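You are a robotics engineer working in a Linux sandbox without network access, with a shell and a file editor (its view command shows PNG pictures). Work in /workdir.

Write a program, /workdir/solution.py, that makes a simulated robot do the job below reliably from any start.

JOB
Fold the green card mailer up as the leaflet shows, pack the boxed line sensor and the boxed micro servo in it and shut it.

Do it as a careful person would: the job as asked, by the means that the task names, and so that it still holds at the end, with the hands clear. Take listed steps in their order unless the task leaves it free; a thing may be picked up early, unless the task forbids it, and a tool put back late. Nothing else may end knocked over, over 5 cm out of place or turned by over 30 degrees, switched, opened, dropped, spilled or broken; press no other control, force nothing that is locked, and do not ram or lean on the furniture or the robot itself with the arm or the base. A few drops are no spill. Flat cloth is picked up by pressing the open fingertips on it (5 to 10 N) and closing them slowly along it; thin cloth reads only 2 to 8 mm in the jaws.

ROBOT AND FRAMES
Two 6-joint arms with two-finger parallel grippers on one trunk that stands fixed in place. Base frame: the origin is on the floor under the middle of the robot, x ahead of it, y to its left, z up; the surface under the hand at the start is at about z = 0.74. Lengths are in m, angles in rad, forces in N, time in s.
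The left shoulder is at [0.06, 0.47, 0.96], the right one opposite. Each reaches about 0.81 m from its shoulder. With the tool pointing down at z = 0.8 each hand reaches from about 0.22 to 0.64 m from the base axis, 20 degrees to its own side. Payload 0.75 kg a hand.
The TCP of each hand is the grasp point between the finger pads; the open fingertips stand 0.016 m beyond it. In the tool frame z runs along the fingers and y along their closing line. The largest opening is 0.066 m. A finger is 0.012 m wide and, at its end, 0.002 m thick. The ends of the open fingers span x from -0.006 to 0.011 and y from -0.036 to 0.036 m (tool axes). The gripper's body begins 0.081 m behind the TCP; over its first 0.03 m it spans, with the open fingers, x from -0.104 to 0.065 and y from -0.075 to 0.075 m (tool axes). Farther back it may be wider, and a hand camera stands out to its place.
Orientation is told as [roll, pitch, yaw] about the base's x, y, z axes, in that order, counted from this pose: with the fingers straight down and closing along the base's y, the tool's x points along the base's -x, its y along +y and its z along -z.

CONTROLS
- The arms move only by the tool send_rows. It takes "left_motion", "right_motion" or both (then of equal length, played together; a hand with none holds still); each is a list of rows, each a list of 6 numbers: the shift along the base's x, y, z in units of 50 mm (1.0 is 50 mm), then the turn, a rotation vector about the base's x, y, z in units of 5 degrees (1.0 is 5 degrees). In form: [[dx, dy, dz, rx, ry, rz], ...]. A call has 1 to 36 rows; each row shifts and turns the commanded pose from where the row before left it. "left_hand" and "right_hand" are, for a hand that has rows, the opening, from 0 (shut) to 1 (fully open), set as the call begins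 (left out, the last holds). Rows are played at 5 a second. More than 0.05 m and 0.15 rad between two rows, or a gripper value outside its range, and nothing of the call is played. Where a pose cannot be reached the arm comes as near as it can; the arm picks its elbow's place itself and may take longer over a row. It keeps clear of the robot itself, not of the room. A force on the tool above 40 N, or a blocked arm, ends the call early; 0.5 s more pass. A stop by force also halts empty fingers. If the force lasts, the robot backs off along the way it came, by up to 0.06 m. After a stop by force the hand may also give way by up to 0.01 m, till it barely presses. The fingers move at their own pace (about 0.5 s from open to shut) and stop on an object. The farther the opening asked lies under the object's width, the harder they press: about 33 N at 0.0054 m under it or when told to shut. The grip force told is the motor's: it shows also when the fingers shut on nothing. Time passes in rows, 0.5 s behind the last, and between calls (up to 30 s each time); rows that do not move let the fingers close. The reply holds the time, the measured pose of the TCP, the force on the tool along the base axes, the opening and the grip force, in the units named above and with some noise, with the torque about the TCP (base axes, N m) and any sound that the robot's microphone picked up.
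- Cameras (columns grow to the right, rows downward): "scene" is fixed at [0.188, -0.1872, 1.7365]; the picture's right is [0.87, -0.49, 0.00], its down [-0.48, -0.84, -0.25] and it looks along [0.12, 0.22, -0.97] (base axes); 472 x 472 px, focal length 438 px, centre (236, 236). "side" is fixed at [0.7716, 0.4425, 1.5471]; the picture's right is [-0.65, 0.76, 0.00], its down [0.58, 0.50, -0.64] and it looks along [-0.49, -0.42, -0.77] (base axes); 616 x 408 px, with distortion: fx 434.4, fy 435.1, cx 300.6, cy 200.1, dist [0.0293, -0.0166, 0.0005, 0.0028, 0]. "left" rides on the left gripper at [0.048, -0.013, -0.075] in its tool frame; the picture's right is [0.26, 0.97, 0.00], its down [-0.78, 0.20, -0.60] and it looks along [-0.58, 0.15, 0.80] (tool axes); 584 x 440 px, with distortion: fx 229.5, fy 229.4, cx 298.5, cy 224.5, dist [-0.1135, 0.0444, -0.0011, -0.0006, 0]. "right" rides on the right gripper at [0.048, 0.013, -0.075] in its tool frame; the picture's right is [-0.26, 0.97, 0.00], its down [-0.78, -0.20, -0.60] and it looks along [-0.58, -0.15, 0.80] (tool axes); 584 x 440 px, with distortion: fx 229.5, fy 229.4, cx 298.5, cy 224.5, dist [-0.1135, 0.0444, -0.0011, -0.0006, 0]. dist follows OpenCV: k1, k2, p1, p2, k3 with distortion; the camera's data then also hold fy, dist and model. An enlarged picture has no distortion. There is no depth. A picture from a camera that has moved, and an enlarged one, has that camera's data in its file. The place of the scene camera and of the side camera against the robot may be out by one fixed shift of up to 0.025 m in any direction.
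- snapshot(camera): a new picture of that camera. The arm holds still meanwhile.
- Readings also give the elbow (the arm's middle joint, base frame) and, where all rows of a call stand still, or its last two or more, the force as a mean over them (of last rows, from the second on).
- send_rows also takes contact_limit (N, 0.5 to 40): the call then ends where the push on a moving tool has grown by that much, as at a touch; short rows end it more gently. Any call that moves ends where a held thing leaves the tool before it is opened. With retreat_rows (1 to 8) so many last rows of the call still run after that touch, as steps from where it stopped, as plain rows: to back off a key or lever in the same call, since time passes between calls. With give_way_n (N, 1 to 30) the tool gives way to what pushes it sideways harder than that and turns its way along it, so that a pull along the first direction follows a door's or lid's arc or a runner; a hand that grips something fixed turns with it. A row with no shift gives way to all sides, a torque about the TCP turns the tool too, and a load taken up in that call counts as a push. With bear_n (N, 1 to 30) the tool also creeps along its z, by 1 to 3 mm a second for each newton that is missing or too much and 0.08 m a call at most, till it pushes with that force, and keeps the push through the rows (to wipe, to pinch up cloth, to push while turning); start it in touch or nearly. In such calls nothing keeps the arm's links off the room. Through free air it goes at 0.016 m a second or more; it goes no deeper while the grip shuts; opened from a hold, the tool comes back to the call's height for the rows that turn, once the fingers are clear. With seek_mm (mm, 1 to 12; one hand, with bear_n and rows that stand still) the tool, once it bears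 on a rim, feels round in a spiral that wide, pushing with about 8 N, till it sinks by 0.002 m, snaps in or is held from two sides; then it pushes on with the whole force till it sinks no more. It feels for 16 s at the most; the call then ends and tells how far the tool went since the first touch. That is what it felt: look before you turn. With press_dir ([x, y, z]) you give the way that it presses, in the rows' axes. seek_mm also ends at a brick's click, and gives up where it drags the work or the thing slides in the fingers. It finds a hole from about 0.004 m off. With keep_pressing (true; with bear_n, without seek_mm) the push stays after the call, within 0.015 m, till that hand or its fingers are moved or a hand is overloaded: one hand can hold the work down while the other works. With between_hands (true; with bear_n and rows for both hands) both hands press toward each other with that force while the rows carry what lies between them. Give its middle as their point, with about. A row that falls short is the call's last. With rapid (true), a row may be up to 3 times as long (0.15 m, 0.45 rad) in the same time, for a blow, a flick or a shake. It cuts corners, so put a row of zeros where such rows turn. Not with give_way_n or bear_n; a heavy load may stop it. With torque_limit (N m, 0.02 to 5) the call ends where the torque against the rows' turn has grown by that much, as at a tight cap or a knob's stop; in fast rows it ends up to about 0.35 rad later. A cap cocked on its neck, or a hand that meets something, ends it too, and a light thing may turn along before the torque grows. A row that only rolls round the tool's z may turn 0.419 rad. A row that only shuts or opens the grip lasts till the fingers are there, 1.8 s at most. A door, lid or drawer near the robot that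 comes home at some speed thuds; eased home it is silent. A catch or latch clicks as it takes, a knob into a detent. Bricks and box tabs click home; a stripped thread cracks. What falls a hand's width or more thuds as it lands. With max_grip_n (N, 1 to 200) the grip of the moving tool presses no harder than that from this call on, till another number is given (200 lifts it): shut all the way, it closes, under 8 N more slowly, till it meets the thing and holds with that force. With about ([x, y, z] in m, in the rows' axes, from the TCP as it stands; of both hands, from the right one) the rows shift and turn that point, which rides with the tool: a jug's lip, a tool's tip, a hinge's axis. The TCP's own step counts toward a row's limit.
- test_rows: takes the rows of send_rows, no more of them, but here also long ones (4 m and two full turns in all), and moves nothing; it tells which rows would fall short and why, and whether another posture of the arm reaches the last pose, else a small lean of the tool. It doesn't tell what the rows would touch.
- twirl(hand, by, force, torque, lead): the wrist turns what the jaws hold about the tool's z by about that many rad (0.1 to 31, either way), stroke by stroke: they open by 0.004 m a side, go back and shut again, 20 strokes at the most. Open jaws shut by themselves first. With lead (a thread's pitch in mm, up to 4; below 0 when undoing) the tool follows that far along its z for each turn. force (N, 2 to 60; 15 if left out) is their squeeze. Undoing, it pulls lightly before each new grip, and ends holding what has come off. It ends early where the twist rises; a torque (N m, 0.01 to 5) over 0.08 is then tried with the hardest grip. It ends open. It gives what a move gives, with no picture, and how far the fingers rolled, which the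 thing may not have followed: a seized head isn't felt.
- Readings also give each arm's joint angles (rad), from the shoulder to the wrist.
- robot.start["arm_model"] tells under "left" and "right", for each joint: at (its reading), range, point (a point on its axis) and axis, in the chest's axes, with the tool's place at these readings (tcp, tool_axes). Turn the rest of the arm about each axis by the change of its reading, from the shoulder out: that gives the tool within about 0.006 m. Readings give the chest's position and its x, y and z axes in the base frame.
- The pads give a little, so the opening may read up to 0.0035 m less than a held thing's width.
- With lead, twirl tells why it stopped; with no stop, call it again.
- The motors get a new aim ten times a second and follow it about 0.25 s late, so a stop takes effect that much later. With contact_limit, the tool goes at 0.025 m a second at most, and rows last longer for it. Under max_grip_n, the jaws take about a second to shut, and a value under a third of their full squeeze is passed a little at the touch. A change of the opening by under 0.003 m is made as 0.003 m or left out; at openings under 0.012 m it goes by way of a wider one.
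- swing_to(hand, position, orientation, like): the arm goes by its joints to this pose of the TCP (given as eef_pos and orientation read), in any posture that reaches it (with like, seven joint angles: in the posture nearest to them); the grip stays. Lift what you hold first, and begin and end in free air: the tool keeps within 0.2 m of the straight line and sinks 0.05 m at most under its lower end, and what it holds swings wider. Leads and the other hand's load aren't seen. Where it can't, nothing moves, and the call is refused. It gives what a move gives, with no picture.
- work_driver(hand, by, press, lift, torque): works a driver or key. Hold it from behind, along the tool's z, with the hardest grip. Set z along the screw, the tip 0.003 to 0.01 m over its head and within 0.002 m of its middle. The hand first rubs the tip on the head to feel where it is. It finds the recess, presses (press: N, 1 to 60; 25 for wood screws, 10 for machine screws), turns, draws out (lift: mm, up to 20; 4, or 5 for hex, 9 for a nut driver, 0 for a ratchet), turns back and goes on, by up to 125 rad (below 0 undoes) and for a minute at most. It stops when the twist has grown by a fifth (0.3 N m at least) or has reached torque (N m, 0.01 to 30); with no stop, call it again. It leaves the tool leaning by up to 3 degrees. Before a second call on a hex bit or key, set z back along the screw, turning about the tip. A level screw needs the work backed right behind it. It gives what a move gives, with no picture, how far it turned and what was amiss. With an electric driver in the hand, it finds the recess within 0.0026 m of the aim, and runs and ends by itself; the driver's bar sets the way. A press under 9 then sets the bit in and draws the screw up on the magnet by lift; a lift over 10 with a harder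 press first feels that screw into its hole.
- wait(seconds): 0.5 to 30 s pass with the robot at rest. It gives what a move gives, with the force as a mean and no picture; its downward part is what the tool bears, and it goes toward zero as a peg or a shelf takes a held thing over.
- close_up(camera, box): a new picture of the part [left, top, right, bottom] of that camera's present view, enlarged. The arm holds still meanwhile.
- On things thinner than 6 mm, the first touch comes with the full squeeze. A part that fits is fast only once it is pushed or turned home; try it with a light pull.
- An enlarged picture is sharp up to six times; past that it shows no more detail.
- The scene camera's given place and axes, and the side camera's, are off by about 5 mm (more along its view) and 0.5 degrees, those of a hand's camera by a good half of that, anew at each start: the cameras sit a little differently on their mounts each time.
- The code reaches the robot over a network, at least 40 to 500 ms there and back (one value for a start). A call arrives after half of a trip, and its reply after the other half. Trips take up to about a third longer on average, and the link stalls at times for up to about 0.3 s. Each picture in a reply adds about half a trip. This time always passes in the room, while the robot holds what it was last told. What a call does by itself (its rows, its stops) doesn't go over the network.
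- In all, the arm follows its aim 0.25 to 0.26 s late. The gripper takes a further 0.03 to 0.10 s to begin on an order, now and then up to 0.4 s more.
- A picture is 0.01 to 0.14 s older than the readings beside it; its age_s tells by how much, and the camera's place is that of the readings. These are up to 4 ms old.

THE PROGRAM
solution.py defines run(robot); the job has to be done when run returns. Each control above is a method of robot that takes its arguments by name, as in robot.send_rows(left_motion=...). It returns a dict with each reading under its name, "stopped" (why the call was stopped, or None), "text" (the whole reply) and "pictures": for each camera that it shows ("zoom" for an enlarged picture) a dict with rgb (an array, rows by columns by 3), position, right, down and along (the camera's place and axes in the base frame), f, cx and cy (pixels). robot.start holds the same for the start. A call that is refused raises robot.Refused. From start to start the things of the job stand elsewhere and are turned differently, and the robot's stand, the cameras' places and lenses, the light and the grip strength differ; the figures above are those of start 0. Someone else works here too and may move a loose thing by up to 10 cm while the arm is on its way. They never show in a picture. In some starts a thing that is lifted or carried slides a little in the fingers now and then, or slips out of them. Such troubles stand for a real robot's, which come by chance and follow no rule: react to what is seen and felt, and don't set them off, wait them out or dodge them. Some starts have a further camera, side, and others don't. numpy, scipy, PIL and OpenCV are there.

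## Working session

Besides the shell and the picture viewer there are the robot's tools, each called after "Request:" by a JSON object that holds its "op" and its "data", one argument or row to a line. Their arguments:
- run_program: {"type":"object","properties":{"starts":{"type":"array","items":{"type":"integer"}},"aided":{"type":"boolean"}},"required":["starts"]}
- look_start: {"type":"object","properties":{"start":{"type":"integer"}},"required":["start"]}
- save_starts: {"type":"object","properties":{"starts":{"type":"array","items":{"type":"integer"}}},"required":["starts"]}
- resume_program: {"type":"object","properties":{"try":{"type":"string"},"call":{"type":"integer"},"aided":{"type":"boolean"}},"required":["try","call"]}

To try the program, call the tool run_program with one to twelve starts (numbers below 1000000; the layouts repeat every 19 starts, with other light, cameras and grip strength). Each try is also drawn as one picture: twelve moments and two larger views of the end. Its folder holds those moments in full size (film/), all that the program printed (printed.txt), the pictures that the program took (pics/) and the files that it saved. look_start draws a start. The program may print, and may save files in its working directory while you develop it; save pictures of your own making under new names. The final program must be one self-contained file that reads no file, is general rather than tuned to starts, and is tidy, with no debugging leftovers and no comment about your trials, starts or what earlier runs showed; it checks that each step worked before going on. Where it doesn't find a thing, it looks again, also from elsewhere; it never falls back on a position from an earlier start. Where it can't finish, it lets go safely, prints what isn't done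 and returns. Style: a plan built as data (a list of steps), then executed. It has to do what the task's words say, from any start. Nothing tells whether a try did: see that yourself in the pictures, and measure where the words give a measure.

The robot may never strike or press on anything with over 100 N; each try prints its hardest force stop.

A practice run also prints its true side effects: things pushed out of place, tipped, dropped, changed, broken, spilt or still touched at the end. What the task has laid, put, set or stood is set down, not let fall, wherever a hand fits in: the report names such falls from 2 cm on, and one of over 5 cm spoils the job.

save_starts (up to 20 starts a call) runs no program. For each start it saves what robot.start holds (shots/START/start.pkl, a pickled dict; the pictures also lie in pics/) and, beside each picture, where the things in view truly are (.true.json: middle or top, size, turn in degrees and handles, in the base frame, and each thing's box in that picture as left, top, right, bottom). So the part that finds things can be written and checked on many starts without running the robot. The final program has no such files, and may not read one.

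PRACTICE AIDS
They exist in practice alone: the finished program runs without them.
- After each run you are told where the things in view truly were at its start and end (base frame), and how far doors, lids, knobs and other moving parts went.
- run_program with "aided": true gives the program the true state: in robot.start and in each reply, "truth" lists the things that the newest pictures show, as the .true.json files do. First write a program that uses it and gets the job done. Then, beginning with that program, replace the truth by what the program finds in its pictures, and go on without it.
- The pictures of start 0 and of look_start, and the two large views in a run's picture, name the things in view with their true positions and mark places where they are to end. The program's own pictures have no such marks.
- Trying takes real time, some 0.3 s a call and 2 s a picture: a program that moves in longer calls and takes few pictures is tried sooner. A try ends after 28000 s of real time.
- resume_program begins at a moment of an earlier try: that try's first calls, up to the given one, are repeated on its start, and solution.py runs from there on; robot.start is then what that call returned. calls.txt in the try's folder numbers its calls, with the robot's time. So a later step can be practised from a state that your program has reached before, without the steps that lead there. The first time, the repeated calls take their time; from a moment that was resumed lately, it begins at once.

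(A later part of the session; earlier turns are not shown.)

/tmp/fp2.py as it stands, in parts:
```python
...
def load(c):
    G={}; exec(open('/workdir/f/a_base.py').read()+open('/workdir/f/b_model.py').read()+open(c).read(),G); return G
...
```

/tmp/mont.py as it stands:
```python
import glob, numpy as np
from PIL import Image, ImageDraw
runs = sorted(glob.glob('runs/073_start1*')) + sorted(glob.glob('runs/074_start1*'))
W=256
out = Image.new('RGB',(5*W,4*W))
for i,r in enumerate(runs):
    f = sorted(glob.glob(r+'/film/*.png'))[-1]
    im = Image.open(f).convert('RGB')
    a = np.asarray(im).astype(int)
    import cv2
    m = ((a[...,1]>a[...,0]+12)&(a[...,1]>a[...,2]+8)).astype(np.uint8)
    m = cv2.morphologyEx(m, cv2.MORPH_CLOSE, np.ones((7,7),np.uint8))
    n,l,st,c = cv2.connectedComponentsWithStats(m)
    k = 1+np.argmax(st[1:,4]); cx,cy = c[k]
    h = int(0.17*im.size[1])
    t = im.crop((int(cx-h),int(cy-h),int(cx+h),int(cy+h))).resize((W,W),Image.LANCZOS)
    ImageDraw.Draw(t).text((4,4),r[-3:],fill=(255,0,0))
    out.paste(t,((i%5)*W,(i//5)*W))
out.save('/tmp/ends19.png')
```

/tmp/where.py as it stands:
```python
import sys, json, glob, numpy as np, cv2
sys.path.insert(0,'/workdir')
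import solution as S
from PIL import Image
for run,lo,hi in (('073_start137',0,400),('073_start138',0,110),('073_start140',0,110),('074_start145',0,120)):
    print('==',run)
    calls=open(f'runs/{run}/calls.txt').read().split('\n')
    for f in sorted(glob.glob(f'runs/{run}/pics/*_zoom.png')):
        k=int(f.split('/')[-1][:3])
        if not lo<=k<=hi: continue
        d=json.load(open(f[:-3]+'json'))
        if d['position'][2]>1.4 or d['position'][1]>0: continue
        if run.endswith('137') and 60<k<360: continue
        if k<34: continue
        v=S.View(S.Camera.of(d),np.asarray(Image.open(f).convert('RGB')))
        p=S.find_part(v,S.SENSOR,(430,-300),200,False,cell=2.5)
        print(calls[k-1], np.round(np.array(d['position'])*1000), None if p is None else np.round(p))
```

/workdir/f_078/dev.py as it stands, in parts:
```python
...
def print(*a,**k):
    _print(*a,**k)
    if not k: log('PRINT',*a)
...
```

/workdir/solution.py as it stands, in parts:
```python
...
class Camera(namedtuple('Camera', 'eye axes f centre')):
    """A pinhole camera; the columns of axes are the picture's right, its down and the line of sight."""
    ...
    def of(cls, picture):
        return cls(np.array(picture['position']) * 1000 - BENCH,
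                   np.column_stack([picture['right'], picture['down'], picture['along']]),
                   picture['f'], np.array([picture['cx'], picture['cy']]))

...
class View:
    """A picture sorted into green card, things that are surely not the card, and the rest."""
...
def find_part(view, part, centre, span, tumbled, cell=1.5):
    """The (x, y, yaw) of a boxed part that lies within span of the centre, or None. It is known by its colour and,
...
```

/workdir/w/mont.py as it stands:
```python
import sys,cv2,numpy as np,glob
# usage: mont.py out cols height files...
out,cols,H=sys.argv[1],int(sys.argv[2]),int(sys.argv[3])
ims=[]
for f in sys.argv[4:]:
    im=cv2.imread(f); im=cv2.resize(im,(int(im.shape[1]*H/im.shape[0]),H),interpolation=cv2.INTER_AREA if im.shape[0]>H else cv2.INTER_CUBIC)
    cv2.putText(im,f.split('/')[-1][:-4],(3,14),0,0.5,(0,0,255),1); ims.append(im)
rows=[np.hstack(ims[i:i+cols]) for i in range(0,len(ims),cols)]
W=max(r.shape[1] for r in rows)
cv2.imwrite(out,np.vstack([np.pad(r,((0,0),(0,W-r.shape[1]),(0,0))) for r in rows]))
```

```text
start 159: the program ran to its end; ended at 828 s after 406 calls; force stops 0; side effects: none; picture: runs/078_start159/film.png
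truly, at the start (base frame, m): green card mailer middle [0.355, 0.01, 0.741], turned -90.0 degrees; boxed line sensor middle [0.456, -0.285, 0.748], turned -122.0 degrees; green card mailer inside top [0.359, 0.01, 0.743], turned -90.0 degrees; boxed micro servo middle [0.414, 0.328, 0.748], turned -103.0 degrees; green card mailer left outer wall middle [0.355, 0.133, 0.741], turned to -0.0 degrees (shut 90.0, open 0.0); green card mailer left wall top middle [0.355, 0.166, 0.741], turned to 0.0 degrees (shut 90.0, open 0.0); green card mailer left front ear middle [0.273, 0.124, 0.741], turned to -0.0 degrees (shut 90.0, open 0.0); green card mailer left inner wall middle [0.355, 0.199, 0.741], turned to 0.0 degrees (shut 90.0, open 0.0); green card mailer right wall top middle [0.355, -0.145, 0.741], turned to 0.0 degrees (shut 90.0, open 0.0); green card mailer right outer wall middle [0.355, -0.113, 0.741], turned to -0.0 degrees (shut 90.0, open 0.0); green card mailer right inner wall middle [0.355, -0.178, 0.741], turned to 0.0 degrees (shut 90.0, open 0.0); green card mailer right front ear middle [0.273, -0.103, 0.741], turned to -0.0 degrees (shut 90.0, open 0.0); green card mailer left back ear middle [0.437, 0.124, 0.741], turned to 0.0 degrees (shut 90.0, open 0.0); green card mailer front wall middle [0.272, 0.01, 0.741], turned to 0.0 degrees (shut 90.0, open 0.0); green card mailer right back ear middle [0.438, -0.103, 0.741], turned to 0.0 degrees (shut 90.0, open 0.0); green card mailer back wall middle [0.439, 0.01, 0.741], turned to -0.0 degrees (shut 90.0, open 0.0)
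truly, at the end (base frame, m): green card mailer middle [0.393, 0.005, 0.741], turned -93.0 degrees; boxed line sensor middle [0.397, -0.031, 0.751], turned -3.0 degrees; green card mailer inside top [0.397, 0.004, 0.743], turned -93.0 degrees; boxed micro servo middle [0.4, 0.045, 0.751], turned 177.0 degrees; green card mailer left wall top middle [0.398, 0.095, 0.801], turned to 81.1 degrees (shut 90.0, open 0.0); green card mailer right wall top middle [0.389, -0.085, 0.8], turned to 90.5 degrees (shut 90.0, open 0.0); green card mailer left front ear middle [0.365, 0.096, 0.771], turned to 89.4 degrees (shut 90.0, open 0.0); green card mailer left outer wall middle [0.398, 0.098, 0.771], turned to 89.6 degrees (shut 90.0, open 0.0); green card mailer left inner wall middle [0.398, 0.091, 0.773], turned to 98.1 degrees (shut 90.0, open 0.0); green card mailer left lid wing middle [0.398, 0.087, 0.777], turned to 89.0 degrees (shut 90.0, open 0.0); green card mailer right front ear middle [0.356, -0.084, 0.771], turned to 89.4 degrees (shut 90.0, open 0.0); green card mailer right outer wall middle [0.389, -0.089, 0.771], turned to 89.5 degrees (shut 90.0, open 0.0); green card mailer left back ear middle [0.427, 0.093, 0.769], turned to 89.5 degrees (shut 90.0, open 0.0); green card mailer right inner wall middle [0.389, -0.082, 0.771], turned to 88.8 degrees (shut 90.0, open 0.0); green card mailer right lid wing middle [0.39, -0.076, 0.777], turned to 94.5 degrees (shut 90.0, open 0.0); green card mailer right back ear middle [0.418, -0.087, 0.769], turned to 89.5 degrees (shut 90.0, open 0.0)
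truly, parts that move: green card mailer left outer wall turns from 90 (shut) to 0 (open) degrees: -0 at the start, -0 to 91 on the way, 89.6 at the end; green card mailer left wall top turns from 90 (shut) to 0 (open) degrees: 0 at the start, -0.1 to 97.2 on the way, 81.1 at the end; green card mailer left front ear turns from 90 (shut) to 0 (open) degrees: -0 at the start, -36.2 to 151.4 on the way, 89.4 at the end; green card mailer left inner wall turns from 90 (shut) to 0 (open) degrees: 0 at the start, 0 to 109.1 on the way, 98.1 at the end; green card mailer right wall top turns from 90 (shut) to 0 (open) degrees: 0 at the start, -1.1 to 98.5 on the way, 90.5 at the end; green card mailer right outer wall turns from 90 (shut) to 0 (open) degrees: -0 at the start, -0.3 to 91 on the way, 89.5 at the end; green card mailer right inner wall turns from 90 (shut) to 0 (open) degrees: 0 at the start, 0 to 109.7 on the way, 88.8 at the end; green card mailer right front ear turns from 90 (shut) to 0 (open) degrees: -0 at the start, -36.2 to 150.5 on the way, 89.4 at the end
Setback while trying to set the boxed line sensor aside: the boxed line sensor is not between the fingers
The mailer is folded, packed and shut.

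start 160: the program ran to its end; ended at 996 s after 435 calls; force stops 0; side effects: none; picture: runs/078_start160/film.png
truly, at the start (base frame, m): green card mailer middle [0.338, 0.054, 0.741], turned -65.0 degrees; boxed line sensor middle [0.378, -0.289, 0.748], turned -98.0 degrees; green card mailer inside top [0.341, 0.056, 0.743], turned -65.0 degrees; boxed micro servo middle [0.392, 0.313, 0.748], turned -119.0 degrees; green card mailer left back ear middle [0.363, 0.192, 0.741], turned to 0.0 degrees (shut 90.0, open 0.0); green card mailer left lid wing middle [0.443, 0.219, 0.741], turned to 0.0 degrees (shut 90.0, open 0.0); green card mailer left wall top middle [0.271, 0.195, 0.741], turned to 0.0 degrees (shut 90.0, open 0.0); green card mailer left inner wall middle [0.257, 0.224, 0.741], turned to 0.0 degrees (shut 90.0, open 0.0); green card mailer left outer wall middle [0.285, 0.165, 0.741], turned to -0.0 degrees (shut 90.0, open 0.0); green card mailer back wall middle [0.413, 0.09, 0.741], turned to -0.0 degrees (shut 90.0, open 0.0); green card mailer lid middle [0.487, 0.125, 0.741], turned to -0.0 degrees (shut 90.0, open 0.0); green card mailer right front ear middle [0.312, -0.084, 0.741], turned to -0.0 degrees (shut 90.0, open 0.0); green card mailer tuck flap middle [0.558, 0.158, 0.741], turned to -0.0 degrees (shut 90.0, open 0.0); green card mailer left front ear middle [0.215, 0.122, 0.741], turned to -0.0 degrees (shut 90.0, open 0.0); green card mailer front wall middle [0.262, 0.018, 0.741], turned to 0.0 degrees (shut 90.0, open 0.0); green card mailer right outer wall middle [0.39, -0.057, 0.741], turned to -0.0 degrees (shut 90.0, open 0.0)
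truly, at the end (base frame, m): green card mailer middle [0.386, 0.002, 0.741], turned -90.0 degrees; boxed line sensor middle [0.389, -0.029, 0.751], turned 1.0 degrees; green card mailer inside top [0.39, 0.002, 0.743], turned -90.0 degrees; boxed micro servo middle [0.389, 0.04, 0.751], turned -179.0 degrees; green card mailer left wall top middle [0.386, 0.092, 0.801], turned to 81.5 degrees (shut 90.0, open 0.0); green card mailer right wall top middle [0.387, -0.088, 0.801], turned to 88.9 degrees (shut 90.0, open 0.0); green card mailer left front ear middle [0.354, 0.092, 0.771], turned to 89.5 degrees (shut 90.0, open 0.0); green card mailer right front ear middle [0.355, -0.088, 0.771], turned to 89.6 degrees (shut 90.0, open 0.0); green card mailer left outer wall middle [0.386, 0.096, 0.771], turned to 89.6 degrees (shut 90.0, open 0.0); green card mailer right outer wall middle [0.387, -0.091, 0.771], turned to 89.5 degrees (shut 90.0, open 0.0); green card mailer left inner wall middle [0.386, 0.088, 0.773], turned to 97.8 degrees (shut 90.0, open 0.0); green card mailer right inner wall middle [0.387, -0.084, 0.772], turned to 90.4 degrees (shut 90.0, open 0.0); green card mailer left lid wing middle [0.386, 0.082, 0.777], turned to 94.4 degrees (shut 90.0, open 0.0); green card mailer right lid wing middle [0.387, -0.079, 0.777], turned to 93.7 degrees (shut 90.0, open 0.0); green card mailer left back ear middle [0.415, 0.092, 0.769], turned to 89.5 degrees (shut 90.0, open 0.0); green card mailer right back ear middle [0.416, -0.088, 0.769], turned to 89.5 degrees (shut 90.0, open 0.0)
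truly, parts that move: green card mailer left back ear turns from 90 (shut) to 0 (open) degrees: 0 at the start, -62.8 to 155.5 on the way, 89.5 at the end; green card mailer left lid wing turns from 90 (shut) to 0 (open) degrees: 0 at the start, -21.6 to 162 on the way, 94.4 at the end; green card mailer left wall top turns from 90 (shut) to 0 (open) degrees: 0 at the start, -0.1 to 99.2 on the way, 81.5 at the end; green card mailer left inner wall turns from 90 (shut) to 0 (open) degrees: 0 at the start, 0 to 110 on the way, 97.8 at the end; green card mailer left outer wall turns from 90 (shut) to 0 (open) degrees: -0 at the start, -0 to 90.5 on the way, 89.6 at the end; green card mailer back wall turns from 90 (shut) to 0 (open) degrees: -0 at the start, -0.1 to 158 on the way, 91.3 at the end; green card mailer lid turns from 90 (shut) to 0 (open) degrees: -0 at the start, -17.4 to 91.2 on the way, 91.2 at the end; green card mailer right front ear turns from 90 (shut) to 0 (open) degrees: -0 at the start, -51.7 to 152.4 on the way, 89.6 at the end
The mailer is folded, packed and shut.
```

Request:
{"op": "run_program", "data": {
  "starts": [161,162,163,164,165,166,167]
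}}

```text
start 161: the program ran to its end; ended at 1013 s after 432 calls; force stops 0; side effects: none; picture: runs/079_start161/film.png
truly, at the start (base frame, m): green card mailer middle [0.362, -0.004, 0.741], turned -83.0 degrees; boxed line sensor middle [0.401, -0.296, 0.748], turned -80.0 degrees; green card mailer inside top [0.366, -0.003, 0.743], turned -83.0 degrees; boxed micro servo middle [0.393, 0.356, 0.748], turned -55.0 degrees; green card mailer left wall top middle [0.343, 0.151, 0.741], turned to 0.0 degrees (shut 90.0, open 0.0); green card mailer left outer wall middle [0.347, 0.118, 0.741], turned to -0.0 degrees (shut 90.0, open 0.0); green card mailer left inner wall middle [0.339, 0.183, 0.741], turned to 0.0 degrees (shut 90.0, open 0.0); green card mailer left front ear middle [0.266, 0.099, 0.741], turned to -0.0 degrees (shut 90.0, open 0.0); green card mailer left back ear middle [0.429, 0.119, 0.741], turned to 0.0 degrees (shut 90.0, open 0.0); green card mailer right front ear middle [0.295, -0.127, 0.741], turned to -0.0 degrees (shut 90.0, open 0.0); green card mailer right outer wall middle [0.377, -0.126, 0.741], turned to -0.0 degrees (shut 90.0, open 0.0); green card mailer right wall top middle [0.381, -0.158, 0.741], turned to 0.0 degrees (shut 90.0, open 0.0); green card mailer front wall middle [0.279, -0.014, 0.741], turned to 0.0 degrees (shut 90.0, open 0.0); green card mailer right inner wall middle [0.385, -0.19, 0.741], turned to 0.0 degrees (shut 90.0, open 0.0); green card mailer back wall middle [0.445, 0.007, 0.741], turned to -0.0 degrees (shut 90.0, open 0.0); green card mailer right back ear middle [0.458, -0.106, 0.741], turned to 0.0 degrees (shut 90.0, open 0.0)
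truly, at the end (base frame, m): green card mailer middle [0.381, 0.002, 0.741], turned -89.0 degrees; boxed line sensor middle [0.386, -0.031, 0.751], turned 2.0 degrees; green card mailer inside top [0.385, 0.002, 0.743], turned -89.0 degrees; boxed micro servo middle [0.387, 0.039, 0.751], turned -178.0 degrees; green card mailer right wall top middle [0.383, -0.088, 0.801], turned to 88.6 degrees (shut 90.0, open 0.0); green card mailer left wall top middle [0.38, 0.092, 0.801], turned to 81.4 degrees (shut 90.0, open 0.0); green card mailer right front ear middle [0.351, -0.089, 0.771], turned to 89.4 degrees (shut 90.0, open 0.0); green card mailer right outer wall middle [0.383, -0.092, 0.771], turned to 89.5 degrees (shut 90.0, open 0.0); green card mailer left front ear middle [0.347, 0.091, 0.771], turned to 89.6 degrees (shut 90.0, open 0.0); green card mailer left outer wall middle [0.379, 0.095, 0.771], turned to 89.6 degrees (shut 90.0, open 0.0); green card mailer right inner wall middle [0.383, -0.085, 0.772], turned to 90.7 degrees (shut 90.0, open 0.0); green card mailer right lid wing middle [0.383, -0.079, 0.777], turned to 94.3 degrees (shut 90.0, open 0.0); green card mailer left inner wall middle [0.38, 0.088, 0.773], turned to 97.8 degrees (shut 90.0, open 0.0); green card mailer left lid wing middle [0.38, 0.083, 0.777], turned to 93.1 degrees (shut 90.0, open 0.0); green card mailer right back ear middle [0.412, -0.088, 0.769], turned to 89.5 degrees (shut 90.0, open 0.0); green card mailer left back ear middle [0.409, 0.092, 0.769], turned to 89.5 degrees (shut 90.0, open 0.0)
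truly, parts that move: green card mailer left wall top turns from 90 (shut) to 0 (open) degrees: 0 at the start, -0.2 to 99.2 on the way, 81.4 at the end; green card mailer left outer wall turns from 90 (shut) to 0 (open) degrees: -0 at the start, -0 to 90.6 on the way, 89.6 at the end; green card mailer left inner wall turns from 90 (shut) to 0 (open) degrees: 0 at the start, 0 to 109.9 on the way, 97.8 at the end; green card mailer left front ear turns from 90 (shut) to 0 (open) degrees: -0 at the start, -56.7 to 153.5 on the way, 89.6 at the end; green card mailer left back ear turns from 90 (shut) to 0 (open) degrees: 0 at the start, -64.4 to 152.1 on the way, 89.5 at the end; green card mailer right front ear turns from 90 (shut) to 0 (open) degrees: -0 at the start, -56.7 to 153.6 on the way, 89.4 at the end; green card mailer right outer wall turns from 90 (shut) to 0 (open) degrees: -0 at the start, -1 to 90.5 on the way, 89.5 at the end; green card mailer right wall top turns from 90 (shut) to 0 (open) degrees: 0 at the start, -1 to 99 on the way, 88.6 at the end
Setback while trying to pack the boxed micro servo: the boxed micro servo is not between the fingers
The mailer is folded, packed and shut.

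start 162: the program ran to its end; ended at 856 s after 418 calls; force stops 0; side effects: none; picture: runs/079_start162/film.png
truly, at the start (base frame, m): green card mailer middle [0.299, -0.09, 0.741], turned -98.0 degrees; boxed line sensor middle [0.391, -0.301, 0.748], turned -78.0 degrees; green card mailer inside top [0.303, -0.091, 0.743], turned -98.0 degrees; boxed micro servo middle [0.411, 0.331, 0.748], turned -109.0 degrees; green card mailer left wall top middle [0.319, 0.064, 0.741], turned to 0.0 degrees (shut 90.0, open 0.0); green card mailer left inner wall middle [0.324, 0.096, 0.741], turned to 0.0 degrees (shut 90.0, open 0.0); green card mailer left outer wall middle [0.315, 0.032, 0.741], turned to -0.0 degrees (shut 90.0, open 0.0); green card mailer left front ear middle [0.232, 0.033, 0.741], turned to -0.0 degrees (shut 90.0, open 0.0); green card mailer right back ear middle [0.365, -0.214, 0.741], turned to 0.0 degrees (shut 90.0, open 0.0); green card mailer left back ear middle [0.395, 0.011, 0.741], turned to 0.0 degrees (shut 90.0, open 0.0); green card mailer right outer wall middle [0.282, -0.212, 0.741], turned to -0.0 degrees (shut 90.0, open 0.0); green card mailer right wall top middle [0.278, -0.245, 0.741], turned to 0.0 degrees (shut 90.0, open 0.0); green card mailer right inner wall middle [0.274, -0.277, 0.741], turned to 0.0 degrees (shut 90.0, open 0.0); green card mailer right lid wing middle [0.449, -0.215, 0.741], turned to 0.0 degrees (shut 90.0, open 0.0); green card mailer front wall middle [0.216, -0.079, 0.741], turned to 0.0 degrees (shut 90.0, open 0.0); green card mailer back wall middle [0.382, -0.101, 0.741], turned to -0.0 degrees (shut 90.0, open 0.0)
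truly, at the end (base frame, m): green card mailer middle [0.382, -0.004, 0.741], turned -92.0 degrees; boxed line sensor middle [0.385, -0.039, 0.751], turned -1.0 degrees; green card mailer inside top [0.386, -0.004, 0.743], turned -92.0 degrees; boxed micro servo middle [0.388, 0.034, 0.751], turned 179.0 degrees; green card mailer right wall top middle [0.38, -0.094, 0.801], turned to 82.7 degrees (shut 90.0, open 0.0); green card mailer left wall top middle [0.385, 0.086, 0.8], turned to 91.0 degrees (shut 90.0, open 0.0); green card mailer right outer wall middle [0.38, -0.097, 0.771], turned to 89.6 degrees (shut 90.0, open 0.0); green card mailer right front ear middle [0.348, -0.093, 0.771], turned to 89.5 degrees (shut 90.0, open 0.0); green card mailer left front ear middle [0.353, 0.087, 0.771], turned to 89.5 degrees (shut 90.0, open 0.0); green card mailer left outer wall middle [0.385, 0.09, 0.771], turned to 89.5 degrees (shut 90.0, open 0.0); green card mailer right inner wall middle [0.38, -0.09, 0.772], turned to 96.6 degrees (shut 90.0, open 0.0); green card mailer right lid wing middle [0.381, -0.085, 0.777], turned to 93.5 degrees (shut 90.0, open 0.0); green card mailer left inner wall middle [0.385, 0.083, 0.771], turned to 88.3 degrees (shut 90.0, open 0.0); green card mailer right back ear middle [0.409, -0.095, 0.769], turned to 89.5 degrees (shut 90.0, open 0.0); green card mailer left lid wing middle [0.385, 0.076, 0.777], turned to 94.6 degrees (shut 90.0, open 0.0); green card mailer left back ear middle [0.414, 0.085, 0.769], turned to 89.5 degrees (shut 90.0, open 0.0)
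truly, parts that move: green card mailer left wall top turns from 90 (shut) to 0 (open) degrees: 0 at the start, -0.2 to 99.2 on the way, 91 at the end; green card mailer left inner wall turns from 90 (shut) to 0 (open) degrees: 0 at the start, 0 to 108.8 on the way, 88.3 at the end; green card mailer left outer wall turns from 90 (shut) to 0 (open) degrees: -0 at the start, -0 to 90.5 on the way, 89.5 at the end; green card mailer left front ear turns from 90 (shut) to 0 (open) degrees: -0 at the start, -64.5 to 150.6 on the way, 89.5 at the end; green card mailer right back ear turns from 90 (shut) to 0 (open) degrees: 0 at the start, -62.4 to 152.4 on the way, 89.5 at the end; green card mailer left back ear turns from 90 (shut) to 0 (open) degrees: 0 at the start, -60.7 to 153 on the way, 89.5 at the end; green card mailer right outer wall turns from 90 (shut) to 0 (open) degrees: -0 at the start, -1 to 90.5 on the way, 89.6 at the end; green card mailer right wall top turns from 90 (shut) to 0 (open) degrees: 0 at the start, -0.9 to 99 on the way, 82.7 at the end
The mailer is folded, packed and shut.

start 163: the program ran to its end; ended at 931 s after 397 calls; force stops 0; side effects: none; picture: runs/079_start163/film.png
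truly, at the start (base frame, m): green card mailer middle [0.372, -0.067, 0.741], turned -79.0 degrees; boxed line sensor middle [0.516, -0.342, 0.748], turned -113.0 degrees; green card mailer inside top [0.376, -0.066, 0.743], turned -79.0 degrees; boxed micro servo middle [0.484, 0.325, 0.748], turned -67.0 degrees; green card mailer right outer wall middle [0.395, -0.188, 0.741], turned to -0.0 degrees (shut 90.0, open 0.0); green card mailer right wall top middle [0.402, -0.22, 0.741], turned to 0.0 degrees (shut 90.0, open 0.0); green card mailer right front ear middle [0.313, -0.194, 0.741], turned to -0.0 degrees (shut 90.0, open 0.0); green card mailer right inner wall middle [0.408, -0.252, 0.741], turned to 0.0 degrees (shut 90.0, open 0.0); green card mailer right back ear middle [0.474, -0.163, 0.741], turned to 0.0 degrees (shut 90.0, open 0.0); green card mailer front wall middle [0.291, -0.082, 0.741], turned to 0.0 degrees (shut 90.0, open 0.0); green card mailer back wall middle [0.455, -0.051, 0.741], turned to -0.0 degrees (shut 90.0, open 0.0); green card mailer right lid wing middle [0.555, -0.138, 0.741], turned to 0.0 degrees (shut 90.0, open 0.0); green card mailer left front ear middle [0.27, 0.03, 0.741], turned to -0.0 degrees (shut 90.0, open 0.0); green card mailer lid middle [0.535, -0.036, 0.741], turned to -0.0 degrees (shut 90.0, open 0.0); green card mailer left inner wall middle [0.337, 0.118, 0.741], turned to 0.0 degrees (shut 90.0, open 0.0); green card mailer left wall top middle [0.343, 0.086, 0.741], turned to 0.0 degrees (shut 90.0, open 0.0)
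truly, at the end (base frame, m): green card mailer middle [0.386, 0.004, 0.741], turned -88.0 degrees; boxed line sensor middle [0.387, -0.028, 0.751], turned 2.0 degrees; green card mailer inside top [0.39, 0.004, 0.743], turned -88.0 degrees; boxed micro servo middle [0.388, 0.041, 0.751], turned -177.0 degrees; green card mailer right wall top middle [0.389, -0.086, 0.801], turned to 82.0 degrees (shut 90.0, open 0.0); green card mailer left wall top middle [0.382, 0.094, 0.8], turned to 91.4 degrees (shut 90.0, open 0.0); green card mailer right front ear middle [0.357, -0.087, 0.771], turned to 89.5 degrees (shut 90.0, open 0.0); green card mailer right outer wall middle [0.39, -0.089, 0.771], turned to 89.6 degrees (shut 90.0, open 0.0); green card mailer left front ear middle [0.35, 0.093, 0.771], turned to 89.6 degrees (shut 90.0, open 0.0); green card mailer left outer wall middle [0.382, 0.097, 0.771], turned to 89.5 degrees (shut 90.0, open 0.0); green card mailer right inner wall middle [0.389, -0.082, 0.772], turned to 97.3 degrees (shut 90.0, open 0.0); green card mailer right lid wing middle [0.39, -0.076, 0.777], turned to 94.5 degrees (shut 90.0, open 0.0); green card mailer left inner wall middle [0.382, 0.09, 0.771], turned to 87.9 degrees (shut 90.0, open 0.0); green card mailer left lid wing middle [0.383, 0.084, 0.777], turned to 94.2 degrees (shut 90.0, open 0.0); green card mailer left back ear middle [0.412, 0.095, 0.769], turned to 89.5 degrees (shut 90.0, open 0.0); green card mailer right back ear middle [0.419, -0.085, 0.769], turned to 89.5 degrees (shut 90.0, open 0.0)
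truly, parts that move: green card mailer right outer wall turns from 90 (shut) to 0 (open) degrees: -0 at the start, -1.7 to 90.5 on the way, 89.6 at the end; green card mailer right wall top turns from 90 (shut) to 0 (open) degrees: 0 at the start, -1 to 99 on the way, 82 at the end; green card mailer right front ear turns from 90 (shut) to 0 (open) degrees: -0 at the start, -60.3 to 153 on the way, 89.5 at the end; green card mailer right inner wall turns from 90 (shut) to 0 (open) degrees: 0 at the start, 0 to 109.6 on the way, 97.3 at the end; green card mailer right back ear turns from 90 (shut) to 0 (open) degrees: 0 at the start, -67.4 to 153.5 on the way, 89.5 at the end; green card mailer front wall turns from 90 (shut) to 0 (open) degrees: 0 at the start, -0.1 to 157.4 on the way, 86.3 at the end; green card mailer back wall turns from 90 (shut) to 0 (open) degrees: -0 at the start, -0 to 159.1 on the way, 91.3 at the end; green card mailer right lid wing turns from 90 (shut) to 0 (open) degrees: 0 at the start, -0.6 to 161.4 on the way, 94.5 at the end
The mailer is folded, packed and shut.

start 164: the program ran to its end; ended at 914 s after 417 calls; force stops 0; side effects: none; picture: runs/079_start164/film.png
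truly, at the start (base frame, m): green card mailer middle [0.307, 0.132, 0.741], turned -58.0 degrees; boxed line sensor middle [0.408, -0.254, 0.748], turned -80.0 degrees; green card mailer inside top [0.31, 0.134, 0.743], turned -58.0 degrees; boxed micro servo middle [0.392, 0.397, 0.748], turned -97.0 degrees; green card mailer right front ear middle [0.298, -0.008, 0.741], turned to -0.0 degrees (shut 90.0, open 0.0); green card mailer right inner wall middle [0.407, -0.027, 0.741], turned to 0.0 degrees (shut 90.0, open 0.0); green card mailer right wall top middle [0.39, 0.0, 0.741], turned to 0.0 degrees (shut 90.0, open 0.0); green card mailer right outer wall middle [0.373, 0.028, 0.741], turned to -0.0 degrees (shut 90.0, open 0.0); green card mailer left lid wing middle [0.391, 0.308, 0.741], turned to 0.0 degrees (shut 90.0, open 0.0); green card mailer left back ear middle [0.315, 0.272, 0.741], turned to 0.0 degrees (shut 90.0, open 0.0); green card mailer right back ear middle [0.437, 0.08, 0.741], turned to 0.0 degrees (shut 90.0, open 0.0); green card mailer lid middle [0.446, 0.22, 0.741], turned to -0.0 degrees (shut 90.0, open 0.0); green card mailer front wall middle [0.236, 0.087, 0.741], turned to 0.0 degrees (shut 90.0, open 0.0); green card mailer tuck flap middle [0.512, 0.262, 0.741], turned to -0.0 degrees (shut 90.0, open 0.0); green card mailer back wall middle [0.377, 0.176, 0.741], turned to -0.0 degrees (shut 90.0, open 0.0); green card mailer left outer wall middle [0.241, 0.235, 0.741], turned to -0.0 degrees (shut 90.0, open 0.0)
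truly, at the end (base frame, m): green card mailer middle [0.388, 0.002, 0.741], turned -90.0 degrees; boxed line sensor middle [0.388, -0.031, 0.751], turned -2.0 degrees; green card mailer inside top [0.392, 0.002, 0.743], turned -90.0 degrees; boxed micro servo middle [0.393, 0.039, 0.751], turned -180.0 degrees; green card mailer left wall top middle [0.389, 0.093, 0.801], turned to 81.8 degrees (shut 90.0, open 0.0); green card mailer right wall top middle [0.388, -0.088, 0.801], turned to 90.3 degrees (shut 90.0, open 0.0); green card mailer left front ear middle [0.357, 0.093, 0.771], turned to 89.4 degrees (shut 90.0, open 0.0); green card mailer left outer wall middle [0.389, 0.096, 0.771], turned to 89.6 degrees (shut 90.0, open 0.0); green card mailer right front ear middle [0.355, -0.087, 0.771], turned to 89.5 degrees (shut 90.0, open 0.0); green card mailer right outer wall middle [0.388, -0.091, 0.771], turned to 89.5 degrees (shut 90.0, open 0.0); green card mailer left inner wall middle [0.389, 0.089, 0.772], turned to 97.4 degrees (shut 90.0, open 0.0); green card mailer left lid wing middle [0.39, 0.083, 0.777], turned to 95.0 degrees (shut 90.0, open 0.0); green card mailer right inner wall middle [0.388, -0.084, 0.771], turned to 89.0 degrees (shut 90.0, open 0.0); green card mailer right lid wing middle [0.388, -0.078, 0.777], turned to 93.4 degrees (shut 90.0, open 0.0); green card mailer left back ear middle [0.419, 0.092, 0.769], turned to 89.5 degrees (shut 90.0, open 0.0); green card mailer right back ear middle [0.417, -0.088, 0.769], turned to 89.5 degrees (shut 90.0, open 0.0)
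truly, parts that move: green card mailer right front ear turns from 90 (shut) to 0 (open) degrees: -0 at the start, -55.2 to 151.5 on the way, 89.5 at the end; green card mailer right inner wall turns from 90 (shut) to 0 (open) degrees: 0 at the start, 0 to 108.8 on the way, 89 at the end; green card mailer right wall top turns from 90 (shut) to 0 (open) degrees: 0 at the start, -1 to 98.8 on the way, 90.3 at the end; green card mailer right outer wall turns from 90 (shut) to 0 (open) degrees: -0 at the start, -2.1 to 90.5 on the way, 89.5 at the end; green card mailer left lid wing turns from 90 (shut) to 0 (open) degrees: 0 at the start, -18.7 to 162.8 on the way, 95 at the end; green card mailer left back ear turns from 90 (shut) to 0 (open) degrees: 0 at the start, -61.9 to 154.5 on the way, 89.5 at the end; green card mailer right back ear turns from 90 (shut) to 0 (open) degrees: 0 at the start, -62.7 to 152.5 on the way, 89.5 at the end; green card mailer lid turns from 90 (shut) to 0 (open) degrees: -0 at the start, -22 to 91.3 on the way, 91.2 at the end
The mailer is folded, packed and shut.

start 165: the program ran to its end; ended at 1002 s after 471 calls; force stops 0; side effects: none; picture: runs/079_start165/film.png
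truly, at the start (base frame, m): green card mailer middle [0.298, -0.06, 0.741], turned -86.0 degrees; boxed line sensor middle [0.387, -0.323, 0.748], turned -68.0 degrees; green card mailer inside top [0.302, -0.06, 0.743], turned -86.0 degrees; boxed micro servo middle [0.341, 0.273, 0.748], turned -60.0 degrees; green card mailer left wall top middle [0.288, 0.096, 0.741], turned to 0.0 degrees (shut 90.0, open 0.0); green card mailer left inner wall middle [0.286, 0.128, 0.741], turned to 0.0 degrees (shut 90.0, open 0.0); green card mailer left back ear middle [0.373, 0.059, 0.741], turned to 0.0 degrees (shut 90.0, open 0.0); green card mailer left outer wall middle [0.29, 0.063, 0.741], turned to -0.0 degrees (shut 90.0, open 0.0); green card mailer left lid wing middle [0.457, 0.054, 0.741], turned to 0.0 degrees (shut 90.0, open 0.0); green card mailer left front ear middle [0.209, 0.049, 0.741], turned to -0.0 degrees (shut 90.0, open 0.0); green card mailer right back ear middle [0.387, -0.168, 0.741], turned to 0.0 degrees (shut 90.0, open 0.0); green card mailer right outer wall middle [0.305, -0.183, 0.741], turned to -0.0 degrees (shut 90.0, open 0.0); green card mailer right wall top middle [0.307, -0.215, 0.741], turned to 0.0 degrees (shut 90.0, open 0.0); green card mailer right inner wall middle [0.309, -0.248, 0.741], turned to 0.0 degrees (shut 90.0, open 0.0); green card mailer back wall middle [0.381, -0.055, 0.741], turned to -0.0 degrees (shut 90.0, open 0.0); green card mailer right lid wing middle [0.47, -0.153, 0.741], turned to 0.0 degrees (shut 90.0, open 0.0)
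truly, at the end (base frame, m): green card mailer middle [0.384, 0.006, 0.741], turned -89.0 degrees; boxed line sensor middle [0.387, -0.028, 0.751], turned 2.0 degrees; green card mailer inside top [0.388, 0.006, 0.743], turned -89.0 degrees; boxed micro servo middle [0.39, 0.043, 0.751], turned -178.0 degrees; green card mailer left wall top middle [0.383, 0.096, 0.801], turned to 82.9 degrees (shut 90.0, open 0.0); green card mailer right wall top middle [0.385, -0.084, 0.801], turned to 89.5 degrees (shut 90.0, open 0.0); green card mailer left front ear middle [0.351, 0.096, 0.771], turned to 89.4 degrees (shut 90.0, open 0.0); green card mailer left outer wall middle [0.383, 0.099, 0.771], turned to 89.6 degrees (shut 90.0, open 0.0); green card mailer right front ear middle [0.353, -0.085, 0.771], turned to 89.6 degrees (shut 90.0, open 0.0); green card mailer right outer wall middle [0.385, -0.088, 0.771], turned to 89.5 degrees (shut 90.0, open 0.0); green card mailer left inner wall middle [0.383, 0.092, 0.772], turned to 96.3 degrees (shut 90.0, open 0.0); green card mailer left lid wing middle [0.384, 0.086, 0.777], turned to 94.2 degrees (shut 90.0, open 0.0); green card mailer right inner wall middle [0.385, -0.081, 0.772], turned to 89.9 degrees (shut 90.0, open 0.0); green card mailer right lid wing middle [0.386, -0.074, 0.777], turned to 95.9 degrees (shut 90.0, open 0.0); green card mailer left back ear middle [0.413, 0.096, 0.769], turned to 89.5 degrees (shut 90.0, open 0.0); green card mailer right back ear middle [0.415, -0.084, 0.769], turned to 89.5 degrees (shut 90.0, open 0.0)
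truly, parts that move: green card mailer left wall top turns from 90 (shut) to 0 (open) degrees: 0 at the start, -0.2 to 99 on the way, 82.9 at the end; green card mailer left inner wall turns from 90 (shut) to 0 (open) degrees: 0 at the start, 0 to 111.2 on the way, 96.3 at the end; green card mailer left back ear turns from 90 (shut) to 0 (open) degrees: 0 at the start, -63.1 to 153.9 on the way, 89.5 at the end; green card mailer left outer wall turns from 90 (shut) to 0 (open) degrees: -0 at the start, -0.1 to 90.5 on the way, 89.6 at the end; green card mailer left lid wing turns from 90 (shut) to 0 (open) degrees: 0 at the start, -21.1 to 162.4 on the way, 94.2 at the end; green card mailer left front ear turns from 90 (shut) to 0 (open) degrees: -0 at the start, -51.8 to 152.6 on the way, 89.4 at the end; green card mailer right back ear turns from 90 (shut) to 0 (open) degrees: 0 at the start, -64.6 to 153 on the way, 89.5 at the end; green card mailer right outer wall turns from 90 (shut) to 0 (open) degrees: -0 at the start, -2.6 to 90.5 on the way, 89.5 at the end
Setback while trying to pack the boxed micro servo: stopped in row 4 (left hand): the held thing left the tool; the commanded pose is now the measured one
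The mailer is folded, packed and shut.

start 166: the program ran to its end; ended at 942 s after 428 calls; force stops 0; side effects: none; picture: runs/079_start166/film.png
truly, at the start (base frame, m): green card mailer middle [0.285, 0.021, 0.741], turned -91.0 degrees; boxed line sensor middle [0.362, -0.32, 0.748], turned -74.0 degrees; green card mailer inside top [0.289, 0.021, 0.743], turned -91.0 degrees; boxed micro servo middle [0.339, 0.281, 0.748], turned -103.0 degrees; green card mailer left back ear middle [0.369, 0.133, 0.741], turned to 0.0 degrees (shut 90.0, open 0.0); green card mailer left inner wall middle [0.289, 0.209, 0.741], turned to 0.0 degrees (shut 90.0, open 0.0); green card mailer left wall top middle [0.288, 0.177, 0.741], turned to 0.0 degrees (shut 90.0, open 0.0); green card mailer left outer wall middle [0.287, 0.144, 0.741], turned to -0.0 degrees (shut 90.0, open 0.0); green card mailer left lid wing middle [0.453, 0.121, 0.741], turned to 0.0 degrees (shut 90.0, open 0.0); green card mailer left front ear middle [0.205, 0.137, 0.741], turned to -0.0 degrees (shut 90.0, open 0.0); green card mailer back wall middle [0.368, 0.019, 0.741], turned to -0.0 degrees (shut 90.0, open 0.0); green card mailer lid middle [0.45, 0.017, 0.741], turned to -0.0 degrees (shut 90.0, open 0.0); green card mailer right outer wall middle [0.282, -0.102, 0.741], turned to -0.0 degrees (shut 90.0, open 0.0); green card mailer right wall top middle [0.281, -0.135, 0.741], turned to 0.0 degrees (shut 90.0, open 0.0); green card mailer right front ear middle [0.2, -0.091, 0.741], turned to -0.0 degrees (shut 90.0, open 0.0); green card mailer right inner wall middle [0.28, -0.167, 0.741], turned to 0.0 degrees (shut 90.0, open 0.0)
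truly, at the end (base frame, m): green card mailer middle [0.378, 0.001, 0.741], turned -89.0 degrees; boxed line sensor middle [0.379, -0.031, 0.751], turned 0.0 degrees; green card mailer inside top [0.382, 0.001, 0.743], turned -89.0 degrees; boxed micro servo middle [0.38, 0.04, 0.751], turned -179.0 degrees; green card mailer right wall top middle [0.378, -0.089, 0.801], turned to 87.5 degrees (shut 90.0, open 0.0); green card mailer left wall top middle [0.377, 0.091, 0.801], turned to 81.6 degrees (shut 90.0, open 0.0); green card mailer right front ear middle [0.347, -0.089, 0.771], turned to 89.4 degrees (shut 90.0, open 0.0); green card mailer right outer wall middle [0.378, -0.092, 0.771], turned to 89.5 degrees (shut 90.0, open 0.0); green card mailer left front ear middle [0.345, 0.091, 0.771], turned to 89.6 degrees (shut 90.0, open 0.0); green card mailer left outer wall middle [0.377, 0.095, 0.771], turned to 89.6 degrees (shut 90.0, open 0.0); green card mailer right inner wall middle [0.378, -0.085, 0.772], turned to 91.8 degrees (shut 90.0, open 0.0); green card mailer right lid wing middle [0.379, -0.08, 0.777], turned to 92.4 degrees (shut 90.0, open 0.0); green card mailer left inner wall middle [0.377, 0.088, 0.773], turned to 97.7 degrees (shut 90.0, open 0.0); green card mailer left lid wing middle [0.378, 0.082, 0.777], turned to 93.6 degrees (shut 90.0, open 0.0); green card mailer right back ear middle [0.408, -0.089, 0.769], turned to 89.5 degrees (shut 90.0, open 0.0); green card mailer left back ear middle [0.406, 0.092, 0.769], turned to 89.5 degrees (shut 90.0, open 0.0)
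truly, parts that move: green card mailer left back ear turns from 90 (shut) to 0 (open) degrees: 0 at the start, -58.8 to 153.6 on the way, 89.5 at the end; green card mailer left inner wall turns from 90 (shut) to 0 (open) degrees: 0 at the start, 0 to 109.8 on the way, 97.7 at the end; green card mailer left wall top turns from 90 (shut) to 0 (open) degrees: 0 at the start, -0.2 to 99 on the way, 81.6 at the end; green card mailer left outer wall turns from 90 (shut) to 0 (open) degrees: -0 at the start, -0.1 to 90.5 on the way, 89.6 at the end; green card mailer left lid wing turns from 90 (shut) to 0 (open) degrees: 0 at the start, -21.3 to 160.6 on the way, 93.6 at the end; green card mailer left front ear turns from 90 (shut) to 0 (open) degrees: -0 at the start, -50.3 to 152.7 on the way, 89.6 at the end; green card mailer back wall turns from 90 (shut) to 0 (open) degrees: -0 at the start, -0.1 to 156.7 on the way, 91.3 at the end; green card mailer lid turns from 90 (shut) to 0 (open) degrees: -0 at the start, -18.1 to 91.2 on the way, 91.2 at the end
The mailer is folded, packed and shut.

start 167: the program ran to its end; ended at 871 s after 429 calls; force stops 0; side effects: none; picture: runs/079_start167/film.png
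truly, at the start (base frame, m): green card mailer middle [0.357, -0.054, 0.741], turned -120.0 degrees; boxed line sensor middle [0.397, -0.279, 0.748], turned -62.0 degrees; green card mailer inside top [0.36, -0.056, 0.743], turned -120.0 degrees; boxed micro servo middle [0.465, 0.324, 0.748], turned -69.0 degrees; green card mailer right lid wing middle [0.447, -0.228, 0.741], turned to 0.0 degrees (shut 90.0, open 0.0); green card mailer right back ear middle [0.37, -0.194, 0.741], turned to 0.0 degrees (shut 90.0, open 0.0); green card mailer left front ear middle [0.343, 0.085, 0.741], turned to -0.0 degrees (shut 90.0, open 0.0); green card mailer left inner wall middle [0.452, 0.108, 0.741], turned to 0.0 degrees (shut 90.0, open 0.0); green card mailer left wall top middle [0.436, 0.08, 0.741], turned to 0.0 degrees (shut 90.0, open 0.0); green card mailer left outer wall middle [0.419, 0.052, 0.741], turned to -0.0 degrees (shut 90.0, open 0.0); green card mailer lid middle [0.499, -0.138, 0.741], turned to -0.0 degrees (shut 90.0, open 0.0); green card mailer tuck flap middle [0.566, -0.178, 0.741], turned to -0.0 degrees (shut 90.0, open 0.0); green card mailer back wall middle [0.429, -0.097, 0.741], turned to -0.0 degrees (shut 90.0, open 0.0); green card mailer right wall top middle [0.277, -0.189, 0.741], turned to 0.0 degrees (shut 90.0, open 0.0); green card mailer right outer wall middle [0.294, -0.16, 0.741], turned to -0.0 degrees (shut 90.0, open 0.0); green card mailer right inner wall middle [0.261, -0.216, 0.741], turned to 0.0 degrees (shut 90.0, open 0.0)
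truly, at the end (base frame, m): green card mailer middle [0.397, -0.009, 0.741], turned -89.0 degrees; boxed line sensor middle [0.399, -0.043, 0.751], turned 0.0 degrees; green card mailer inside top [0.401, -0.009, 0.743], turned -89.0 degrees; boxed micro servo middle [0.395, 0.027, 0.751], turned -179.0 degrees; green card mailer right wall top middle [0.398, -0.099, 0.801], turned to 81.9 degrees (shut 90.0, open 0.0); green card mailer left wall top middle [0.396, 0.081, 0.801], turned to 88.5 degrees (shut 90.0, open 0.0); green card mailer right front ear middle [0.365, -0.1, 0.771], turned to 89.5 degrees (shut 90.0, open 0.0); green card mailer right outer wall middle [0.398, -0.103, 0.771], turned to 89.6 degrees (shut 90.0, open 0.0); green card mailer right inner wall middle [0.398, -0.095, 0.772], turned to 97.3 degrees (shut 90.0, open 0.0); green card mailer right lid wing middle [0.398, -0.09, 0.777], turned to 93.5 degrees (shut 90.0, open 0.0); green card mailer left front ear middle [0.363, 0.081, 0.771], turned to 89.7 degrees (shut 90.0, open 0.0); green card mailer left outer wall middle [0.395, 0.084, 0.771], turned to 89.5 degrees (shut 90.0, open 0.0); green card mailer right back ear middle [0.427, -0.099, 0.769], turned to 89.5 degrees (shut 90.0, open 0.0); green card mailer left inner wall middle [0.396, 0.077, 0.772], turned to 90.8 degrees (shut 90.0, open 0.0); green card mailer left lid wing middle [0.396, 0.072, 0.777], turned to 91.8 degrees (shut 90.0, open 0.0); green card mailer left back ear middle [0.425, 0.081, 0.769], turned to 89.5 degrees (shut 90.0, open 0.0)
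truly, parts that move: green card mailer right lid wing turns from 90 (shut) to 0 (open) degrees: 0 at the start, 0 to 160.3 on the way, 93.5 at the end; green card mailer right back ear turns from 90 (shut) to 0 (open) degrees: 0 at the start, -68 to 154.4 on the way, 89.5 at the end; green card mailer left front ear turns from 90 (shut) to 0 (open) degrees: -0 at the start, -60.8 to 153.4 on the way, 89.7 at the end; green card mailer left inner wall turns from 90 (shut) to 0 (open) degrees: 0 at the start, 0 to 109.1 on the way, 90.8 at the end; green card mailer left wall top turns from 90 (shut) to 0 (open) degrees: 0 at the start, -0.2 to 98.6 on the way, 88.5 at the end; green card mailer left outer wall turns from 90 (shut) to 0 (open) degrees: -0 at the start, -0 to 90.8 on the way, 89.5 at the end; green card mailer lid turns from 90 (shut) to 0 (open) degrees: -0 at the start, -18.8 to 91.2 on the way, 91.2 at the end; green card mailer tuck flap turns from 90 (shut) to 0 (open) degrees: -0 at the start, -0 to 119.6 on the way, 88.3 at the end
The mailer is folded, packed and shut.
```

```bash
cd /workdir; cmp solution.py solution_078.py && echo same; sed -i "s#runs/073_start1#runs/078_start1#; s#runs/074_start1#runs/079_start1#" /tmp/mont.py; python3 /tmp/mont.py; grep -H Setback runs/078_*/printed.txt runs/079_*/printed.txt | cut -c1-190
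sed -i "s#^for run,lo,hi in .*#for run,lo,hi in (('078_start159',0,100),):#" /tmp/where.py; python3 /tmp/where.py | grep -v None | cut -d'[' -f2-
```

```text
same
runs/078_start149/printed.txt:Setback while trying to stand the front wall up: stopped in row 3 (left hand): the force on the tool passed its limit at 40 N (the readings are from after the s
runs/078_start159/printed.txt:Setback while trying to set the boxed line sensor aside: the boxed line sensor is not between the fingers
runs/079_start161/printed.txt:Setback while trying to pack the boxed micro servo: the boxed micro servo is not between the fingers
runs/079_start165/printed.txt:Setback while trying to pack the boxed micro servo: stopped in row 4 (left hand): the held thing left the tool; the commanded pose is now the measured one
== 078_start159
 326. -279. 1041.] [ 474. -294.   57.]
 272. -291. 1025.] [ 466. -294.   60.]
 326. -358. 1044.] [ 468. -293.   57.]
 272. -292. 1024.] [ 462. -291.   62.]
 408. -344.  928.] [ 462. -289.   62.]
 390. -449. 1022.] [ 538. -348.   60.]
 487. -396.  929.] [ 542. -342.   62.]
 393. -446. 1023.] [ 405. -393.   60.]
```

View /tmp/ends19.png

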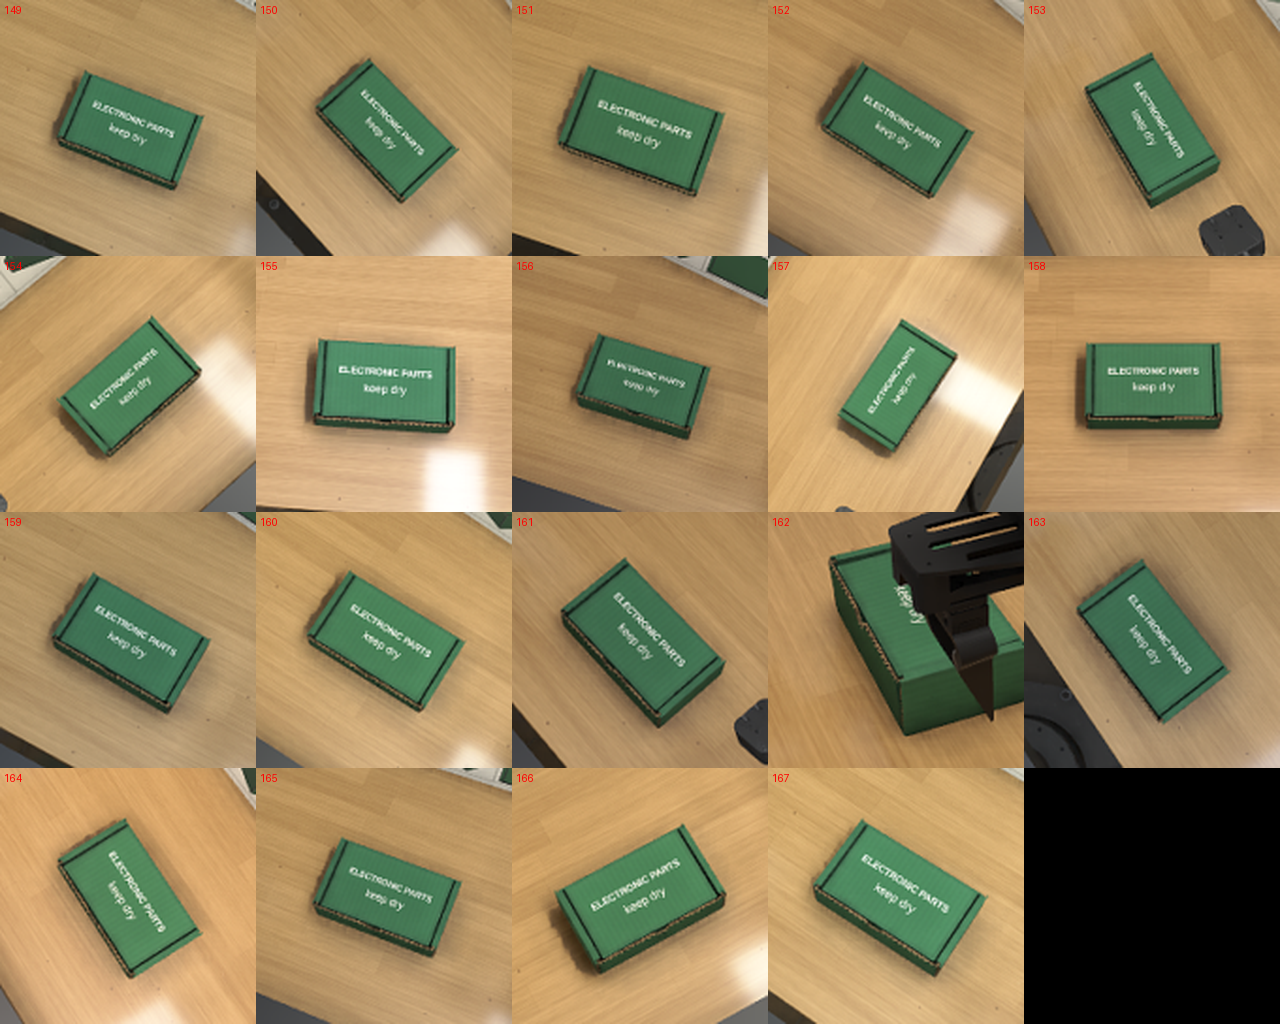

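```bash
cd /workdir; python3 - <<'E'
import sys, json, glob; sys.path.insert(0,'/workdir')
import solution as S, numpy as np
from PIL import Image, ImageDraw
fs=sorted(glob.glob('runs/079_start162/pics/*_zoom.png'))[-3:]
for f in fs: print('162', f[-12:], json.load(open(f[:-3]+'json'))['position'])
tiles=[Image.open(f).convert('RGB') for f in fs]
for run in ('079_start161','079_start165'):
    print(run)
    for f in sorted(glob.glob(f'runs/{run}/pics/*_zoom.png'))[-60:]:
        d=json.load(open(f[:-3]+'json'))
        if d['position'][2]>1.4 or d['position'][1]<0 or d['f']>260: continue
        im=Image.open(f).convert('RGB'); v=S.View(S.Camera.of(d),np.asarray(im))
        p=S.find_part(v,S.SERVO,(430,300),200,True,cell=2.5)
        print(' ',f[-12:-9],np.round(np.array(d['position'])*1000),None if p is None else np.round(p))
        if run.endswith('165') and d['position'][2]<0.96: tiles.append(im)
out=Image.new('RGB',(300*len(tiles),260))
for i,t in enumerate(tiles): out.paste(t.resize((300,260)),(300*i,0))
out.save('/tmp/last.png')
E
```

```text
162 466_zoom.png [0.1357, -0.6657, 1.3349]
162 467_zoom.png [0.3264, 0.3545, 1.0412]
162 468_zoom.png [0.3244, -0.3549, 1.0452]
079_start161
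  368 [ 270.  296. 1028.] [397. 356. -57.]
  370 [337. 417. 930.] [392. 356. -60.]
  381 [ 389.  448. 1017.] [434. 304. -54.]
  383 [384. 363. 928.] [436. 304. -57.]
079_start165
  408 [ 272.  294. 1025.] [376. 392. -66.]
  410 [328. 449. 929.] [372. 386. -63.]
  424 [ 387.  450. 1016.] [378. 388. -62.]
  426 [327. 438. 928.] [378. 380. -62.]
```

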